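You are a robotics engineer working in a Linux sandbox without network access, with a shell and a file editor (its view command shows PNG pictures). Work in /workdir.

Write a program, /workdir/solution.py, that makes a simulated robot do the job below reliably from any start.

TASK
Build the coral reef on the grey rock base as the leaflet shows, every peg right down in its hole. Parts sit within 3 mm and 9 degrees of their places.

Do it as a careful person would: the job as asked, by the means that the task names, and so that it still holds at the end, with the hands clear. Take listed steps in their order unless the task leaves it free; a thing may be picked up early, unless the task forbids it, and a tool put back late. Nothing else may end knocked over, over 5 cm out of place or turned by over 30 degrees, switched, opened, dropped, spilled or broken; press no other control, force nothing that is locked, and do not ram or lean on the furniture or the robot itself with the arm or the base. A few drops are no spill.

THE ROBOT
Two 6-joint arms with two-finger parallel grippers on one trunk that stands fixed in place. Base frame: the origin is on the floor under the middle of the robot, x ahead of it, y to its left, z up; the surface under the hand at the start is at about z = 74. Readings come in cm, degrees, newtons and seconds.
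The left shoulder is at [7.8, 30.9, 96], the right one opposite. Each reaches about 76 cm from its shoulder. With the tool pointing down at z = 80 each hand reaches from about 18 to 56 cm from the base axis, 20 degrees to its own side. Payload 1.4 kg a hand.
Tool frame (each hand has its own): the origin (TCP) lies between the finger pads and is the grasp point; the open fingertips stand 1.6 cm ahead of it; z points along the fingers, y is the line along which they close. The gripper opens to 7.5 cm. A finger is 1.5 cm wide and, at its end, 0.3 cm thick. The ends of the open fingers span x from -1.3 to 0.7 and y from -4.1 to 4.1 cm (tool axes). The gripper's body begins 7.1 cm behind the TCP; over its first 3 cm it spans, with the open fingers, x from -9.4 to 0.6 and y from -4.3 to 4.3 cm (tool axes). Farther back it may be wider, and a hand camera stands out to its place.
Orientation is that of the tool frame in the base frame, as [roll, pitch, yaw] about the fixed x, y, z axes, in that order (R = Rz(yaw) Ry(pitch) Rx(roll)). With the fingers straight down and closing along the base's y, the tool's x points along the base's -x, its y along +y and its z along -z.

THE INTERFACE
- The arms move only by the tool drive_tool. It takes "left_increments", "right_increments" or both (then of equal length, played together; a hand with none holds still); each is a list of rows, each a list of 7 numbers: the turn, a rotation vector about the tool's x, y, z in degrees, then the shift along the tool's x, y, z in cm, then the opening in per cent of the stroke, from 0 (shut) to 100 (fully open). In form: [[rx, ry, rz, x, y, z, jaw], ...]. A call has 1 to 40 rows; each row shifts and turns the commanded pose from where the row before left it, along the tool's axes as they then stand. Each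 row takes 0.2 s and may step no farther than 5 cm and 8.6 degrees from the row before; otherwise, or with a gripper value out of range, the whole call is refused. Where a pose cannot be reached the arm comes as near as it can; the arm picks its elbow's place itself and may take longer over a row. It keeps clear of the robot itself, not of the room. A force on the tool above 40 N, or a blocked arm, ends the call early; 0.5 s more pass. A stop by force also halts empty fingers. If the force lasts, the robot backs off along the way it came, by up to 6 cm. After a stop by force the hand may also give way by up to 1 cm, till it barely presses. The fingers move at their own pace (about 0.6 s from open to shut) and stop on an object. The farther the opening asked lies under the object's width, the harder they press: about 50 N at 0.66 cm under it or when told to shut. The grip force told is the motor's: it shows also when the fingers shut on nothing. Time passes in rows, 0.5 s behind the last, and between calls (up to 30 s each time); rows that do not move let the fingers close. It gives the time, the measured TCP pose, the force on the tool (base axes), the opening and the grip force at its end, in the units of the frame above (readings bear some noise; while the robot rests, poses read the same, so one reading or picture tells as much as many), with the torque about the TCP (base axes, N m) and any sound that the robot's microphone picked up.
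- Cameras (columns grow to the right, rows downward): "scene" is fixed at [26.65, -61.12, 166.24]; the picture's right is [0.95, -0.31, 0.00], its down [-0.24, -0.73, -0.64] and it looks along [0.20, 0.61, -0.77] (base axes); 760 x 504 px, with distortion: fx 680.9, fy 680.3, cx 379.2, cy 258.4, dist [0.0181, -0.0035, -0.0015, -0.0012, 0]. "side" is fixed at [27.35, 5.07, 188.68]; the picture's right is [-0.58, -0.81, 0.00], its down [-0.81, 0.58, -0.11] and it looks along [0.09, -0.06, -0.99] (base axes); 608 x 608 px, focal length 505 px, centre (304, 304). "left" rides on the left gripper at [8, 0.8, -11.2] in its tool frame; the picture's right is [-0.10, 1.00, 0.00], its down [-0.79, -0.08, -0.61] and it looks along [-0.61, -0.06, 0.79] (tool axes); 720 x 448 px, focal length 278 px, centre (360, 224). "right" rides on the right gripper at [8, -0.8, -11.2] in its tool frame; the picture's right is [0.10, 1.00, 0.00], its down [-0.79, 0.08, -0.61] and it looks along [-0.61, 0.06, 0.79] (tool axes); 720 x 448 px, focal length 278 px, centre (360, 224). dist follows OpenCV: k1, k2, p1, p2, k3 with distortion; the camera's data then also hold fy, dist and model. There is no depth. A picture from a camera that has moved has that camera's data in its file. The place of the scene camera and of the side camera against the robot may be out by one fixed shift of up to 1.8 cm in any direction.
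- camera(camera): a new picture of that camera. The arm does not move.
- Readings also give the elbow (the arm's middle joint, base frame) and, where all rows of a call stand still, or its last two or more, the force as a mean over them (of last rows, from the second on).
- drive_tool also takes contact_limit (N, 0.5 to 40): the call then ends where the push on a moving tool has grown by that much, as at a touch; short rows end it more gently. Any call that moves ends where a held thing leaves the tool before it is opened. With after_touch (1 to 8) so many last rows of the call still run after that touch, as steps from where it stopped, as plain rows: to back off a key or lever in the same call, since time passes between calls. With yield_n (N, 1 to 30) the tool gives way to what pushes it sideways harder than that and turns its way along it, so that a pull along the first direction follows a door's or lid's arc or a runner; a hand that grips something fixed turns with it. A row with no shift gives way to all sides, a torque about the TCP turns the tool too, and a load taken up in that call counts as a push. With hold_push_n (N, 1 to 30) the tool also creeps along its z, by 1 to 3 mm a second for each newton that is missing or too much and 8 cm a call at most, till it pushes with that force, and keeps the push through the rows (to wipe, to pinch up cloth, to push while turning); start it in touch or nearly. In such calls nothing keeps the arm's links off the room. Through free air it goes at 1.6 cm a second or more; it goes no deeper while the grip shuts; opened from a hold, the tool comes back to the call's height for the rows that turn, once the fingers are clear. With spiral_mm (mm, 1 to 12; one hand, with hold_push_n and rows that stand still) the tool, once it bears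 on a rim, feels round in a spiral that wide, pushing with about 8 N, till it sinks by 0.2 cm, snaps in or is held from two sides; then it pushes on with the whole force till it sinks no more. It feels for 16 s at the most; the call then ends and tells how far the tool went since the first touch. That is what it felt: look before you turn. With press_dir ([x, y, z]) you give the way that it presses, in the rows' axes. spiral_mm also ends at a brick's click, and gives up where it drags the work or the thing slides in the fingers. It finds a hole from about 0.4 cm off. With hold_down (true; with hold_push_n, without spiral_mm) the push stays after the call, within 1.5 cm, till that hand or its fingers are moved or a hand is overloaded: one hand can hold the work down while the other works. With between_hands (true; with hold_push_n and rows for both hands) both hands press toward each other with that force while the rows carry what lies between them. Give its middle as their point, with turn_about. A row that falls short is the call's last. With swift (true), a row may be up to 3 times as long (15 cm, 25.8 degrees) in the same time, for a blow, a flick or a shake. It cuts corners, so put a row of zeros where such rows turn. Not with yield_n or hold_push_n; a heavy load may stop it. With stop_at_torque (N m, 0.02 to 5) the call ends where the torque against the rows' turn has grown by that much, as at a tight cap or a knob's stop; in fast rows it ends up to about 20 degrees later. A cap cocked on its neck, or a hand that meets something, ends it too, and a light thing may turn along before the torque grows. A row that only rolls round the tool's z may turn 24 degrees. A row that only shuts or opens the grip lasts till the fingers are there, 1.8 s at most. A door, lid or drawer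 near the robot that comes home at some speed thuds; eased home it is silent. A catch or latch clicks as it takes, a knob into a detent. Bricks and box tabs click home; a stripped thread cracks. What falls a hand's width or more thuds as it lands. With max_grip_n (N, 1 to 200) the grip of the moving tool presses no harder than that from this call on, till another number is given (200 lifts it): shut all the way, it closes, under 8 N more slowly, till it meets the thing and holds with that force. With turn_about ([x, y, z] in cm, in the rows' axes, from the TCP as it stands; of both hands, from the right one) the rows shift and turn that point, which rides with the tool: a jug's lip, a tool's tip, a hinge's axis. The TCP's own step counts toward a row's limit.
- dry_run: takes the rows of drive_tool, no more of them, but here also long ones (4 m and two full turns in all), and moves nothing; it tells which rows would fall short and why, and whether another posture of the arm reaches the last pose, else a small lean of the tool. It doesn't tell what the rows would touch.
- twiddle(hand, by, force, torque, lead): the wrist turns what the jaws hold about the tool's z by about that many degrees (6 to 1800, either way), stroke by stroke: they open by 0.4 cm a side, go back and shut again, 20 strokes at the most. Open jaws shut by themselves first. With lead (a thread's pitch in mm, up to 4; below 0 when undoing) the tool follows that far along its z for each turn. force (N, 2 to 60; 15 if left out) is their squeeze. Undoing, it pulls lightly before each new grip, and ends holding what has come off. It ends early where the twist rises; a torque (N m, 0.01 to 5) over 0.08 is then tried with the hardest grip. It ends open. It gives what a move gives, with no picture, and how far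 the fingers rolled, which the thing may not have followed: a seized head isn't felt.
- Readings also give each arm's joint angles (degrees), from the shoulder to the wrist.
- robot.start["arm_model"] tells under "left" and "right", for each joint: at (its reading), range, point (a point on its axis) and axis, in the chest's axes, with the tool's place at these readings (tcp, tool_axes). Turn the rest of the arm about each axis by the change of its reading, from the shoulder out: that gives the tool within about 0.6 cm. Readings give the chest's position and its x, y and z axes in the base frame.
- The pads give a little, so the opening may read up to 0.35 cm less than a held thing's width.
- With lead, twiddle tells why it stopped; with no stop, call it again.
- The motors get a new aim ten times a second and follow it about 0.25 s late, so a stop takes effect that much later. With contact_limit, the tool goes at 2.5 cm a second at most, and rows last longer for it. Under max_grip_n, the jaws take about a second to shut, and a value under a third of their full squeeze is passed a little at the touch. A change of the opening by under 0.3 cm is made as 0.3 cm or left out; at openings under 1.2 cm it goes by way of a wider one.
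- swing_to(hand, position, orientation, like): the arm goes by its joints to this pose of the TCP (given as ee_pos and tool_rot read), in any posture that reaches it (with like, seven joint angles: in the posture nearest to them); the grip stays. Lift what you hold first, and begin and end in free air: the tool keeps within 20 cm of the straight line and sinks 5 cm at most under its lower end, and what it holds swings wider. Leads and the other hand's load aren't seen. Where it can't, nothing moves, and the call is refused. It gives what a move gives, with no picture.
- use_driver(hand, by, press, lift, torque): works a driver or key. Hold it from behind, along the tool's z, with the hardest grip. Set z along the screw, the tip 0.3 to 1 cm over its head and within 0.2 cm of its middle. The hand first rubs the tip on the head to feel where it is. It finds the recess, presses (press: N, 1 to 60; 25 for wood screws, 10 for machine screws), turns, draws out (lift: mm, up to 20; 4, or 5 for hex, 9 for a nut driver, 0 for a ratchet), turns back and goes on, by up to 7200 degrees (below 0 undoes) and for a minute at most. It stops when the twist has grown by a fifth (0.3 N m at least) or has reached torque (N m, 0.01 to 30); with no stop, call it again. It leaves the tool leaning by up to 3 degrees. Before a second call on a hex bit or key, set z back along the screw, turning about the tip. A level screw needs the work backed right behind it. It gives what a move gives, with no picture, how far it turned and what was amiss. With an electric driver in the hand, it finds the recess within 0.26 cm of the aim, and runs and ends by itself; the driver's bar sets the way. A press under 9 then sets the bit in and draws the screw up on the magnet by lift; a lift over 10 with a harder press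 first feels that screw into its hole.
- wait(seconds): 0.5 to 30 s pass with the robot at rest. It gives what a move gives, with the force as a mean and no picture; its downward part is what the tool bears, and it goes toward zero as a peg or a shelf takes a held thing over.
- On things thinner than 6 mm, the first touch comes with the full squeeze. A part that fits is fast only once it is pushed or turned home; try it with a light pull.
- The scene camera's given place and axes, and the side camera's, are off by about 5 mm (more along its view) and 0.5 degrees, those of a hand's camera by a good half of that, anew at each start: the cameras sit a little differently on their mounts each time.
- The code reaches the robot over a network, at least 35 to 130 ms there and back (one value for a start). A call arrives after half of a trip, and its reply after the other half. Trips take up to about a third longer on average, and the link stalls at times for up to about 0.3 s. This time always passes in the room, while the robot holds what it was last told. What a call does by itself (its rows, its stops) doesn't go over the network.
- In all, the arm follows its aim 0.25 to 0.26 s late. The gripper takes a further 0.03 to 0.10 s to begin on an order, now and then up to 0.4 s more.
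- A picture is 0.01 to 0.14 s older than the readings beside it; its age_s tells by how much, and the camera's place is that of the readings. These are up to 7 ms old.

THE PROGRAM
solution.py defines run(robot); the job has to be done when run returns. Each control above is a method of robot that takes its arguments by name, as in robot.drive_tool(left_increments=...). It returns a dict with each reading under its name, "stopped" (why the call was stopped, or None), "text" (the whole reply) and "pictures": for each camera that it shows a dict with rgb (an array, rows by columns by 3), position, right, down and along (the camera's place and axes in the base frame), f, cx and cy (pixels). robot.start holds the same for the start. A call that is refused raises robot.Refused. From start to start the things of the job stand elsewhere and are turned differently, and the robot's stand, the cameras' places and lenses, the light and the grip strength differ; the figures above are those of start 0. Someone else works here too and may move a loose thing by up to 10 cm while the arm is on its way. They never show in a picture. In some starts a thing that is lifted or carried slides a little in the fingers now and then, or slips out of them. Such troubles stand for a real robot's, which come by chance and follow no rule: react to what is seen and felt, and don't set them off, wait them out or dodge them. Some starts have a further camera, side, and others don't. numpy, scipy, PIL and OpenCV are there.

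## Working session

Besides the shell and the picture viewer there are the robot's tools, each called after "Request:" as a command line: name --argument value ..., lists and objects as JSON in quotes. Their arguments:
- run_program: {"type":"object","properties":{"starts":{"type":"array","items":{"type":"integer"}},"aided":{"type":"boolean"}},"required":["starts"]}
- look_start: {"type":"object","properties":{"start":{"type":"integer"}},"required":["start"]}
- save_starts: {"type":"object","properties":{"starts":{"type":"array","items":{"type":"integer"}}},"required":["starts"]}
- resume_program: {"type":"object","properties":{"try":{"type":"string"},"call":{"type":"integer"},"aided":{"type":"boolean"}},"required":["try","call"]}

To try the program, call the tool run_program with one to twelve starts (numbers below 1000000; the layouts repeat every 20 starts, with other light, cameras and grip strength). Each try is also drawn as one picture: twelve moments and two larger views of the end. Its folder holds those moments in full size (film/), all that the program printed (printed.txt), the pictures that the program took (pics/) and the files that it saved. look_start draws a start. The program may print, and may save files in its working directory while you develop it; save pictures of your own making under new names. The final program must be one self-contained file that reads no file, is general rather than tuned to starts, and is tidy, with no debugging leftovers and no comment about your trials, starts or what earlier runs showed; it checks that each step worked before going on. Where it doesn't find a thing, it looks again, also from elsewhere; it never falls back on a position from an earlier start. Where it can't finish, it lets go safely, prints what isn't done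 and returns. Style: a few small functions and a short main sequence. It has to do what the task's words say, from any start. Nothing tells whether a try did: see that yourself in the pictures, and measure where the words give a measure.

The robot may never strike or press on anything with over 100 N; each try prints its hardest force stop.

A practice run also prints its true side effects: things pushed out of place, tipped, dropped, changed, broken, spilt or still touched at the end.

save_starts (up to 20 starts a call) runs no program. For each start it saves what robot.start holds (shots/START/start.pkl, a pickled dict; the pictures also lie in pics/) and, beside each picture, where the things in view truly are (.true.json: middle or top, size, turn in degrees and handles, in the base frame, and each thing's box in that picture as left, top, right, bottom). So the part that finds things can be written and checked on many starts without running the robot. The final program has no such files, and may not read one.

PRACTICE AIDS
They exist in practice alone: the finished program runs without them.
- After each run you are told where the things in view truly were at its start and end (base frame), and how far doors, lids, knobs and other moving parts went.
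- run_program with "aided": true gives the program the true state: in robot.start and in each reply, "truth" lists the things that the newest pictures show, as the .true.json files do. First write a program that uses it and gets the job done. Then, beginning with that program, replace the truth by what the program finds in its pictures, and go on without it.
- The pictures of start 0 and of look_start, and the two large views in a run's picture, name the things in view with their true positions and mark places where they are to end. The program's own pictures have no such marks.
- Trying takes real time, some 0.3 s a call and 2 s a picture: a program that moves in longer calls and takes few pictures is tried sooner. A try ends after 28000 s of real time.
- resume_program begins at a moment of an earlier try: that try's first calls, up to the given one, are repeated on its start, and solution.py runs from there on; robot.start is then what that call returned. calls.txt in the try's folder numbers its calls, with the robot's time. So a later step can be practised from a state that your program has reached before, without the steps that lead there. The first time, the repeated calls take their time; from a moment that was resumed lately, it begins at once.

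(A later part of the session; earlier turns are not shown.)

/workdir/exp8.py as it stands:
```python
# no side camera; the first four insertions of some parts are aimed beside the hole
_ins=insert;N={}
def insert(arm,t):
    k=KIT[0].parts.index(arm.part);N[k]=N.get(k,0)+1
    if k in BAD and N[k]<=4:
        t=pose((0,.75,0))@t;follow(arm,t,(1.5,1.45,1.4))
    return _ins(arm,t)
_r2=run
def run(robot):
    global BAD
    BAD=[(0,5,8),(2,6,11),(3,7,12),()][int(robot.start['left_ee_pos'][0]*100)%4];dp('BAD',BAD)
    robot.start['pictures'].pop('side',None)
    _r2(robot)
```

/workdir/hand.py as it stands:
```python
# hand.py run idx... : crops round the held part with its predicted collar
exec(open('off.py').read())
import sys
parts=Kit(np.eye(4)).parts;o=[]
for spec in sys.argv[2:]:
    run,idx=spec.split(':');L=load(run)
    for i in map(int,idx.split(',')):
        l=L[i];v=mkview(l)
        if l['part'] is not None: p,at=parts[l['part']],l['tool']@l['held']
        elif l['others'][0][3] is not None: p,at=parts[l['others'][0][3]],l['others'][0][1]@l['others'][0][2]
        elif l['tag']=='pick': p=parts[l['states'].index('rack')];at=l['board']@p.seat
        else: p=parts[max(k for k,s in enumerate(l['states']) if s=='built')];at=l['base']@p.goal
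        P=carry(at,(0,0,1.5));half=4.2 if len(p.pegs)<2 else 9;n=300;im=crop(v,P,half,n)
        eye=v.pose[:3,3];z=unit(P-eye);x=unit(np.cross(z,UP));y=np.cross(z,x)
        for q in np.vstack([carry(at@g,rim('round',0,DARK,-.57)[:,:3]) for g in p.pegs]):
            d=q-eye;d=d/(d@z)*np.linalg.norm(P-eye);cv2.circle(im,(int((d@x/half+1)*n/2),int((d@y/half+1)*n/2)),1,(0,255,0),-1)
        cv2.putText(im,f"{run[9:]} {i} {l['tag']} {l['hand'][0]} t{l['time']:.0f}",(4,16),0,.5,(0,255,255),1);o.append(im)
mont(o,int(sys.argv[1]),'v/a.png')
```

Request:
run_program --starts '[30,31,34,35,37]'

```text
start 30: the program ran to its end; ended at 837 s after 717 calls; force stops 0; side effects: none; picture: runs/014_start30/film.png
truly, at the start (base frame, cm): rock base middle [49.1, 12.1, 76.6], turned -90.0 degrees; cup coral middle [52.7, 39.6, 77.6], turned -60.0 degrees; tube sponge middle [52.7, 46.6, 79.0], turned -105.0 degrees; tube sponge middle [53.0, -22.4, 79.0], turned -90.0 degrees; staghorn coral middle [44.2, 39.6, 79.1], turned -65.0 degrees; staghorn coral middle [53.0, -15.4, 79.1], turned -75.0 degrees; sea fan middle [44.5, -15.4, 79.1], turned -80.0 degrees; brain coral middle [44.2, 32.6, 77.9], turned -90.0 degrees; sea urchin middle [44.2, 46.6, 77.7], turned -110.0 degrees; sea anemone middle [44.4, -8.4, 77.8], turned -115.0 degrees; plate coral middle [44.5, -22.5, 78.0], turned -70.0 degrees; rock pillar middle [52.7, 32.6, 78.1], turned -75.0 degrees; rock pillar middle [52.9, -8.4, 78.1], turned -120.0 degrees; rock ledge middle [63.3, 12.1, 77.1], turned -90.0 degrees; reef ware board middle [55.8, 12.1, 75.3], turned -90.0 degrees
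truly, at the end (base frame, cm): rock base middle [49.2, 12.1, 76.6], turned -90.0 degrees; cup coral middle [52.3, 12.1, 79.0], turned -89.0 degrees; tube sponge middle [51.6, 23.9, 80.4], turned -89.0 degrees; tube sponge middle [51.6, 0.3, 80.4], turned -90.0 degrees; staghorn coral middle [44.2, 39.6, 79.1], turned -65.0 degrees; staghorn coral middle [53.0, -15.4, 79.1], turned -75.0 degrees; sea fan middle [50.8, -11.2, 77.2], turned 125.0 degrees; brain coral middle [44.2, 32.6, 77.9], turned -90.0 degrees; sea urchin middle [44.2, 46.6, 77.7], turned -110.0 degrees; sea anemone middle [44.4, -8.4, 77.8], turned -115.0 degrees; plate coral middle [44.5, -22.5, 78.0], turned -70.0 degrees; rock pillar middle [52.3, 17.6, 79.5], turned -90.0 degrees; rock pillar middle [52.4, 6.6, 79.5], turned -91.0 degrees; rock ledge middle [52.3, 12.0, 82.7], turned -90.0 degrees; reef ware board middle [55.8, 12.1, 75.3], turned -90.0 degrees; coral reef leaflet middle [85.2, 12.3, 87.3], turned -91.0 degrees
Setback with the rock pillar: a peg does not go into its hole.
Setback with the sea fan: a peg does not go into its hole.
Stopped: the hand does not come up.
Not built in: sea fan, staghorn coral, staghorn coral, sea urchin, brain coral, sea anemone, plate coral.

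start 31: the program ran to its end; ended at 1515 s after 1331 calls; force stops 0; side effects: none; picture: runs/014_start31/film.png
truly, at the start (base frame, cm): rock base middle [49.4, 11.7, 76.6], turned -89.0 degrees; cup coral middle [52.6, 39.3, 77.6], turned -59.0 degrees; tube sponge middle [52.5, 46.3, 79.0], turned -104.0 degrees; tube sponge middle [53.7, -22.7, 79.0], turned -89.0 degrees; staghorn coral middle [44.1, 39.1, 79.1], turned -64.0 degrees; staghorn coral middle [53.6, -15.7, 79.1], turned -74.0 degrees; sea fan middle [45.1, -15.9, 79.1], turned -79.0 degrees; brain coral middle [44.2, 32.1, 77.9], turned -89.0 degrees; sea urchin middle [44.0, 46.1, 77.7], turned -109.0 degrees; sea anemone middle [45.0, -8.9, 77.8], turned -114.0 degrees; plate coral middle [45.2, -22.9, 78.0], turned -69.0 degrees; rock pillar middle [52.7, 32.3, 78.1], turned -74.0 degrees; rock pillar middle [53.4, -8.7, 78.1], turned -119.0 degrees; rock ledge middle [63.6, 11.9, 77.1], turned -89.0 degrees
truly, at the end (base frame, cm): rock base middle [49.5, 11.8, 76.6], turned -89.0 degrees; cup coral middle [52.7, 11.8, 79.0], turned -89.0 degrees; tube sponge middle [51.7, 23.5, 80.4], turned -89.0 degrees; tube sponge middle [52.1, 0.0, 80.4], turned -91.0 degrees; staghorn coral middle [52.7, 17.7, 86.9], turned -88.0 degrees; staghorn coral middle [52.9, 5.7, 86.9], turned -89.0 degrees; sea fan middle [52.8, 11.7, 86.9], turned -89.0 degrees; brain coral middle [45.5, 20.9, 79.3], turned -89.0 degrees; sea urchin middle [44.9, 14.7, 79.1], turned -89.0 degrees; sea anemone middle [45.0, 8.5, 79.2], turned -88.0 degrees; plate coral middle [49.8, -21.5, 76.6], turned 1.0 degrees; rock pillar middle [52.6, 17.2, 79.5], turned -89.0 degrees; rock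 pillar middle [52.8, 6.2, 79.5], turned -89.0 degrees; rock ledge middle [52.8, 11.7, 82.7], turned -89.0 degrees; reef ware board middle [56.1, 11.8, 75.3], turned -89.0 degrees
Setback with the tube sponge: a peg does not go into its hole.
Setback with the staghorn coral: a peg does not go into its hole.
Setback with the plate coral: a peg does not go into its hole.
Setback with the plate coral: stopped in row 1 (right hand): the held thing left the tool; the commanded pose is now the measured one.
Setback with the plate coral: it is not to be seen where it should stand.
Setback with the plate coral: it is not to be seen where it should stand.
Stopped: the plate coral could not be built in.
Not built in: plate coral.

start 34: the program ran to its end; ended at 937 s after 782 calls; force stops 0; side effects: none; picture: runs/014_start34/film.png
truly, at the start (base frame, cm): rock base middle [48.9, 12.6, 76.6], turned -90.0 degrees; cup coral middle [52.4, 40.0, 77.6], turned -60.0 degrees; tube sponge middle [52.3, 47.0, 79.0], turned -105.0 degrees; tube sponge middle [52.9, -21.9, 79.0], turned -90.0 degrees; staghorn coral middle [43.9, 40.0, 79.1], turned -65.0 degrees; staghorn coral middle [52.8, -15.0, 79.1], turned -75.0 degrees; sea fan middle [44.3, -15.0, 79.1], turned -80.0 degrees; brain coral middle [43.9, 33.0, 77.9], turned -90.0 degrees; sea urchin middle [43.8, 47.0, 77.7], turned -110.0 degrees; sea anemone middle [44.3, -8.0, 77.8], turned -115.0 degrees; plate coral middle [44.4, -22.0, 78.0], turned -70.0 degrees; rock pillar middle [52.4, 33.0, 78.1], turned -75.0 degrees; rock pillar middle [52.8, -7.9, 78.1], turned -120.0 degrees; rock ledge middle [63.1, 12.6, 77.1], turned -90.0 degrees
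truly, at the end (base frame, cm): rock base middle [48.9, 12.6, 76.6], turned -90.0 degrees; cup coral middle [52.1, 12.5, 79.0], turned -89.0 degrees; tube sponge middle [51.3, 24.3, 80.4], turned -90.0 degrees; tube sponge middle [51.5, 0.8, 80.4], turned -97.0 degrees; staghorn coral middle [52.1, 18.5, 86.9], turned -89.0 degrees; staghorn coral middle [52.3, 6.5, 86.9], turned -92.0 degrees; sea fan middle [52.2, 12.5, 86.9], turned -90.0 degrees; brain coral middle [45.1, 21.8, 79.3], turned -90.0 degrees; sea urchin middle [44.4, 15.6, 79.1], turned -88.0 degrees; sea anemone middle [44.4, 9.4, 79.2], turned -90.0 degrees; plate coral middle [45.3, 3.2, 79.4], turned -89.0 degrees; rock pillar middle [52.1, 18.0, 79.5], turned -90.0 degrees; rock pillar middle [52.2, 7.0, 79.5], turned -91.0 degrees; rock ledge middle [52.2, 12.5, 82.7], turned -89.0 degrees; reef ware board middle [55.6, 12.6, 75.3], turned -90.0 degrees
The reef is built.

start 35: the program ran to its end; ended at 1533 s after 1331 calls; force stops 0; side effects: none; picture: runs/014_start35/film.png
truly, at the start (base frame, cm): rock base middle [50.5, 12.0, 76.6], turned -90.0 degrees; cup coral middle [54.3, 39.4, 77.6], turned -60.0 degrees; tube sponge middle [54.3, 46.4, 79.0], turned -105.0 degrees; tube sponge middle [54.1, -22.6, 79.0], turned -90.0 degrees; staghorn coral middle [45.8, 39.5, 79.1], turned -65.0 degrees; staghorn coral middle [54.1, -15.6, 79.1], turned -75.0 degrees; sea fan middle [45.6, -15.5, 79.1], turned -80.0 degrees; brain coral middle [45.7, 32.5, 77.9], turned -90.0 degrees; sea urchin middle [45.8, 46.5, 77.7], turned -110.0 degrees; sea anemone middle [45.6, -8.5, 77.8], turned -115.0 degrees; plate coral middle [45.6, -22.6, 78.0], turned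 -70.0 degrees; rock pillar middle [54.2, 32.4, 78.1], turned -75.0 degrees; rock pillar middle [54.1, -8.6, 78.1], turned -120.0 degrees; rock ledge middle [64.7, 11.9, 77.1], turned -90.0 degrees
truly, at the end (base frame, cm): rock base middle [50.5, 12.0, 76.6], turned -90.0 degrees; cup coral middle [53.7, 12.0, 79.0], turned -90.0 degrees; tube sponge middle [53.0, 23.7, 80.4], turned -91.0 degrees; tube sponge middle [52.9, 0.2, 80.4], turned -92.0 degrees; staghorn coral middle [53.7, 18.0, 86.9], turned -89.0 degrees; staghorn coral middle [53.8, 6.0, 86.9], turned -90.0 degrees; sea fan middle [53.8, 12.0, 86.9], turned -89.0 degrees; brain coral middle [46.8, 21.3, 79.3], turned -91.0 degrees; sea urchin middle [46.1, 15.1, 79.1], turned -89.0 degrees; sea anemone middle [46.0, 8.9, 79.2], turned -89.0 degrees; plate coral middle [46.7, 2.7, 79.4], turned -90.0 degrees; rock pillar middle [53.8, 17.5, 79.5], turned -90.0 degrees; rock pillar middle [53.7, 6.5, 79.5], turned -90.0 degrees; rock ledge middle [53.8, 12.0, 82.7], turned -90.0 degrees; reef ware board middle [57.2, 11.9, 75.3], turned -90.0 degrees
Setback with the tube sponge: a peg does not go into its hole.
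Setback with the staghorn coral: a peg does not go into its hole.
Setback with the plate coral: a peg does not go into its hole.
The reef is built.

start 37: the program ran to its end; ended at 779 s after 641 calls; force stops 0; side effects: none; picture: runs/014_start37/film.png
truly, at the start (base frame, cm): rock base middle [50.8, 13.0, 76.6], turned -90.0 degrees; cup coral middle [54.5, 40.5, 77.6], turned -60.0 degrees; tube sponge middle [54.5, 47.5, 79.0], turned -105.0 degrees; tube sponge middle [54.5, -21.5, 79.0], turned -90.0 degrees; staghorn coral middle [46.0, 40.5, 79.1], turned -65.0 degrees; staghorn coral middle [54.5, -14.5, 79.1], turned -75.0 degrees; sea fan middle [46.0, -14.5, 79.1], turned -80.0 degrees; brain coral middle [46.0, 33.5, 77.9], turned -90.0 degrees; sea urchin middle [46.0, 47.5, 77.7], turned -110.0 degrees; sea anemone middle [46.0, -7.5, 77.8], turned -115.0 degrees; plate coral middle [46.0, -21.5, 78.0], turned -70.0 degrees; rock pillar middle [54.5, 33.5, 78.1], turned -75.0 degrees; rock pillar middle [54.5, -7.5, 78.1], turned -120.0 degrees; rock ledge middle [65.0, 13.0, 77.1], turned -90.0 degrees
truly, at the end (base frame, cm): rock base middle [50.8, 13.0, 76.6], turned -90.0 degrees; cup coral middle [54.0, 13.0, 79.0], turned -90.0 degrees; tube sponge middle [53.2, 24.7, 80.4], turned -90.0 degrees; tube sponge middle [53.3, 1.2, 80.4], turned -93.0 degrees; staghorn coral middle [46.0, 40.5, 79.1], turned -65.0 degrees; staghorn coral middle [54.5, -14.5, 79.1], turned -75.0 degrees; sea fan middle [46.0, -14.5, 79.1], turned -80.0 degrees; brain coral middle [46.0, 33.5, 77.9], turned -90.0 degrees; sea urchin middle [46.0, 47.5, 77.7], turned -110.0 degrees; sea anemone middle [46.0, -7.5, 77.8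], turned -115.0 degrees; plate coral middle [46.0, -21.5, 78.0], turned -70.0 degrees; rock pillar middle [54.1, 18.5, 79.5], turned -90.0 degrees; rock pillar middle [54.0, 7.5, 79.5], turned -90.0 degrees; rock ledge middle [61.0, 13.4, 77.6], turned -92.0 degrees; reef ware board middle [57.5, 13.0, 75.3], turned -90.0 degrees; coral reef leaflet middle [85.2, 13.0, 87.3], turned -90.0 degrees
Setback with the cup coral: a peg does not go into its hole.
Setback with the rock ledge: a peg does not go into its hole.
Stopped: the hand is held up.
Not built in: rock ledge, sea fan, staghorn coral, staghorn coral, sea urchin, brain coral, sea anemone, plate coral.
```

```bash
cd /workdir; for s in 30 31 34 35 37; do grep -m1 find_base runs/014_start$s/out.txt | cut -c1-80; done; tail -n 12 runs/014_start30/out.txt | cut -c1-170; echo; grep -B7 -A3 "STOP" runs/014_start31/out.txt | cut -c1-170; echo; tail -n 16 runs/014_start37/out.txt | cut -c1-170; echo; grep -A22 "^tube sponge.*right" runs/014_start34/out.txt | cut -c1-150
```

```text
find_base (9, array([48.53, 11.24]), np.float64(-0.5141066469168611))
find_base (8, array([48.61, 11.52]), np.float64(1.0669581981114904))
find_base (9, array([50.53, 10.58]), np.float64(0.3733096002756677))
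find_base (9, array([50.25, 11.47]), np.float64(-0.1326700125414213))
find_base (9, array([52.67, 12.26]), np.float64(-0.4935487842320162))
  TEXT 706 ['left hand out of reach, approached as far as the arm can: row 3 (row 3: the arm would meet the other arm; short by 0.3 cm and 0.0 degrees)']
  TEXT 709 ['left hand out of reach, approached as far as the arm can: row 2 (row 2: the arm would meet the other arm; short by 0.6 cm and 0.0 degrees)']
  TEXT 710 ['left hand out of reach, approached as far as the arm can: row 2 (row 2: the arm would meet the other arm; short by 0.4 cm and 0.0 degrees)']
  TEXT 711 ['left hand out of reach, approached as far as the arm can: row 2 (row 2: the arm would meet the other arm; short by 0.5 cm and 0.0 degrees)']
  TEXT 712 ['left hand out of reach, approached as far as the arm can: row 2 (row 2: the arm would meet the other arm; short by 0.4 cm and 0.0 degrees)']
  TEXT 713 ['left hand out of reach, approached as far as the arm can: row 2 (row 2: the arm would meet the other arm; short by 0.4 cm and 0.0 degrees)']
  TEXT 714 ['left hand out of reach, approached as far as the arm can: row 2 (row 2: the arm would meet the other arm; short by 0.4 cm and 0.0 degrees)']
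  TEXT 715 ['left hand out of reach, approached as far as the arm can: row 2 (row 2: the arm would meet the other arm; short by 0.4 cm and 0.0 degrees)']
  TEXT 716 ['left hand out of reach, approached as far as the arm can: row 2 (row 2: the arm would meet the other arm; short by 0.4 cm and 0.0 degrees)']
  TEXT 717 ['left hand out of reach, approached as far as the arm can: row 2 (row 2: the arm would meet the other arm; short by 0.4 cm and 0.0 degrees)']
PRINT Stopped: the hand does not come up.
PRINT Not built in: sea fan, staghorn coral, staghorn coral, sea urchin, brain coral, sea anemone, plate coral.

    spot take plate_coral 1 True 26 0.90 [-0.06 -0.05  0.05  0.01 -0.02  0.02]  
   settle 1284 F [1.5, -0.4, 0.2] w 5.61 off [ 0.12  0.18  0.44 -0.1   0.08  0.16]
   look 187 c 1288 take r True 83 0.72 innov [ 0.01  0.13 -0.16 -0.04 -0.07 -0.04] w 5.61 base [-0.   -0.03  0.02] 
    spot take plate_coral 1 True 27 0.93 [-0.07  0.01  0.06 -0.01 -0.01  0.05]  
   settle 1292 F [-0.3, 0.6, -0.5] w 5.61 off [-0.14  0.33 -0.   -0.07 -0.05 -0.03]
   look 188 c 1296 take r True 43 0.84 innov [-0.09  0.11 -0.22 -0.01 -0.09 -0.05] w 3.25 base [-0.   -0.03  0.02] 
   look 189 c 1300 lift r True 78 0.82 innov [ 0.08  0.04 -0.08  0.01 -0.01 -0.  ] w 3.25 base [-0.   -0.03  0.02] 
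  STOP 1302 drive_tool stopped in row 1 (right hand): the held thing left the tool; the commanded pose is now the measured one
  TEXT 1302 ['stopped in row 1 (right hand): the held thing left the tool; the commanded pose is now the measured one']
PRINT Setback with the plate coral: stopped in row 1 (right hand): the held thing left the tool; the commanded pose is now the measured one.
plate coral call 1307 right [60. 30.  0.] t 1487.4

   down 1.01 620 F [-1.0, -0.4, -0.1] w 4.33 off [-0.2  -0.52  0.04 -0.02  0.02  1.03]
PRINT Setback with the rock ledge: a peg does not go into its hole.
  TEXT 625 ["left hand out of reach, approached as far as the arm can: row 2 (row 2: the arm can't take that pose from this posture; short by 0.8 cm and 0.0 degrees)"]
   look 91 c 629 set_down l True 58 0.64 innov [ 0.2   0.15 -0.15 -0.14 -0.11 -0.03] w 4.33 base [-0.13 -0.01  0.03] 
   look 92 c 631 set_down r True 164 0.85 innov [ 0.06 -0.16  0.04 -0.02  0.1   0.04] w 5.4 base [-0.08 -0.    0.04] 
    spot set_down rock_ledge 2 True 78 0.72 [-0.14 -0.15  0.07  0.01 -0.03  0.01]  
  TEXT 632 ["left hand out of reach, approached as far as the arm can: row 2 (row 2: the arm can't take that pose from this posture; short by 1.0 cm and 0.0 degrees)"]
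  TEXT 633 ["left hand out of reach, approached as far as the arm can: row 2 (row 2: the arm can't take that pose from this posture; short by 1.0 cm and 0.0 degrees)"]
  TEXT 634 ["left hand out of reach, approached as far as the arm can: row 2 (row 2: the arm can't take that pose from this posture; short by 0.9 cm and 0.0 degrees)"]
   settle 634 F [-0.4, -1.0, -1.8] w 4.33 off [-0.14 -0.55  0.14 -7.77  0.58  4.62]
  TEXT 635 ["left hand out of reach, approached as far as the arm can: row 3 (row 3: the arm can't take that pose from this posture; short by 0.5 cm and 0.0 degrees)"]
  TEXT 639 ['left hand out of reach, approached as far as the arm can: row 1 (row 1: joint 4 at its end (1 is at the shoulder); short by 0.4 cm and 0.0 degrees)']
  TEXT 640 ["left hand out of reach, approached as far as the arm can: row 2 (row 2: the arm can't take that pose from this posture; short by 0.4 cm and 0.0 degrees)"]
  TEXT 641 ['left hand out of reach, approached as far as the arm can: row 2 (row 2: joint 4 at its end (1 is at the shoulder); short by 1.1 cm and 0.0 degrees)']
PRINT Stopped: the hand is held up.
PRINT Not built in: rock ledge, sea fan, staghorn coral, staghorn coral, sea urchin, brain coral, sea anemone, plate coral.

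tube sponge call 250 right [30. 30.  0.] t 270.8
   look 38 c 254 take r True 223 0.79 innov [ 0.9  -0.3   0.25  0.09  0.47  0.27] w 5.41 base [-0.03 -0.03 -0.03] 
    spot take tube_sponge 1 True 29 0.91 [-0.06 -0.04  0.03 -0.04  0.04  0.03]  
   settle 255 F [0.3, 0.1, 0.0] w 5.41 off [ 0.4   0.01 -0.37  0.09  0.21  0.19]
   look 39 c 261 take r True 99 0.65 innov [ 0.53 -0.04  0.05  0.06  0.16  0.03] w 5.41 base [-0.02 -0.04 -0.03] 
    spot take tube_sponge 1 True 28 0.88 [-0.03 -0.07  0.   -0.03  0.03  0.03]  
   settle 267 F [-0.6, -0.8, -0.5] w 5.41 off [ 0.07 -0.1  -0.11 -0.01  0.02 -0.16]
   look 40 c 271 take r True 58 0.74 innov [ 0.07 -0.08 -0.12  0.05 -0.02  0.03] w 3.14 base [-0.02 -0.04 -0.03] 
   look 41 c 275 lift r True 118 0.69 innov [ 0.12 -0.    0.03  0.01  0.01 -0.01] w 3.14 base [-0.01 -0.04 -0.03] 
   look 42 c 280 set_down r True 187 0.77 innov [-0.32 -0.05 -0.03  0.07 -0.22 -0.06] w 3.15 base [ 0.05 -0.02 -0.02] 
   look 43 c 283 set_down l True 107 0.64 innov [ 0.46 -0.12  0.31  0.14  0.19 -0.06] w 5.31 base [ 0.04 -0.03 -0.03] 
    spot set_down tube_sponge 2 True 60 0.68 [-0.95 -0.23 -1.99  0.23 -0.15 -1.4 ] FAR 
   settle 284 F [-0.9, -1.0, -0.7] w 3.15 off [-0.58 -0.53 -0.83  0.2  -0.1  -0.15]
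   look 44 c 290 set_down r True 183 0.78 innov [-0.26 -0.12  0.14 -0.05  0.01  0.01] w 3.14 base [ 0.12 -0.03 -0.01] 
   look 45 c 293 set_down l True 85 0.61 innov [0.05 0.02 0.02 0.01 0.02 0.  ] w 5.31 base [ 0.02 -0.03 -0.02] 
    spot set_down tube_sponge 2 True 58 0.67 [-0.08 -0.17 -0.09  0.    0.01 -0.02]  
   hover 295 F [-2.0, -2.0, -0.3] w 3.14 off [-0.14 -0.15 -0.12 -0.07  0.07  1.43]
   down 0.08 304 F [-0.7, -0.5, 2.5] w 3.14 off [-0.12 -0.03  0.03  0.05 -0.05  0.1 ]
   look 46 c 312 build r True 229 0.85 innov [-0.11 -0.03  0.15 -0.08  0.08 -0.02] w 5.34 base [ 0.07 -0.02 -0.01] 
    spot build tube_sponge 1 True 30 0.94 [-0.01  0.1   0.02  0.    0.01  0.12]  
rock ledge call 313 left [-90.  40.  -9.] t 345.9
   look 47 c 318 take l True 65 0.68 innov [ 0.21  0.33 -0.35 -0.3  -0.1  -0.23] w 6.21 base [ 0.07 -0.02 -0.01] 
    spot take rock_ledge 1 True 44 0.79 [ 0.28  0.05 -0.15 -0.01 -0.02 -0.07]  
```

```bash
cd /workdir && grep "^plate" runs/014_start31/out.txt runs/014_start35/out.txt; sed -i "s/elif l\['tag'\]=='pick'/elif l['tag'] in('pick','take')/" hand.py; python hand.py 4 014_start31:188,189,190 014_start34:41,42,43 013_start58:41,42; grep "look.*lift" runs/014_start31/out.txt | tail -2 | cut -c1-120;  grep -h -A12 "^plate" runs/013_*/out.txt | grep "lift" | grep -o " w [0-9.]*" | tr '\n' ' '
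```

```text
runs/014_start31/out.txt:plate coral call 1104 right [30. 30.  0.] t 1259.0
runs/014_start31/out.txt:plate coral call 1279 right [45. 35.  0.] t 1452.9
runs/014_start31/out.txt:plate coral call 1307 right [60. 30.  0.] t 1487.4
runs/014_start31/out.txt:plate coral call 1320 right [30. 30.  0.] t 1502.0
runs/014_start35/out.txt:plate coral call 1073 right [30. 30.  0.] t 1236.3
runs/014_start35/out.txt:plate coral call 1273 right [45. 35.  0.] t 1456.4
   look 165 c 1127 lift r True 116 0.78 innov [ 0.11  0.03  0.14 -0.02  0.06  0.03] w 3.32 base [-0.   -0.03  0.02] 
   look 189 c 1300 lift r True 78 0.82 innov [ 0.08  0.04 -0.08  0.01 -0.01 -0.  ] w 3.25 base [-0.   -0.03  0.02] 
 w 3.33  w 3.36  w 3.36  w 3.32  w 3.33  w 3.35  w 3.35  w 3.33 
```

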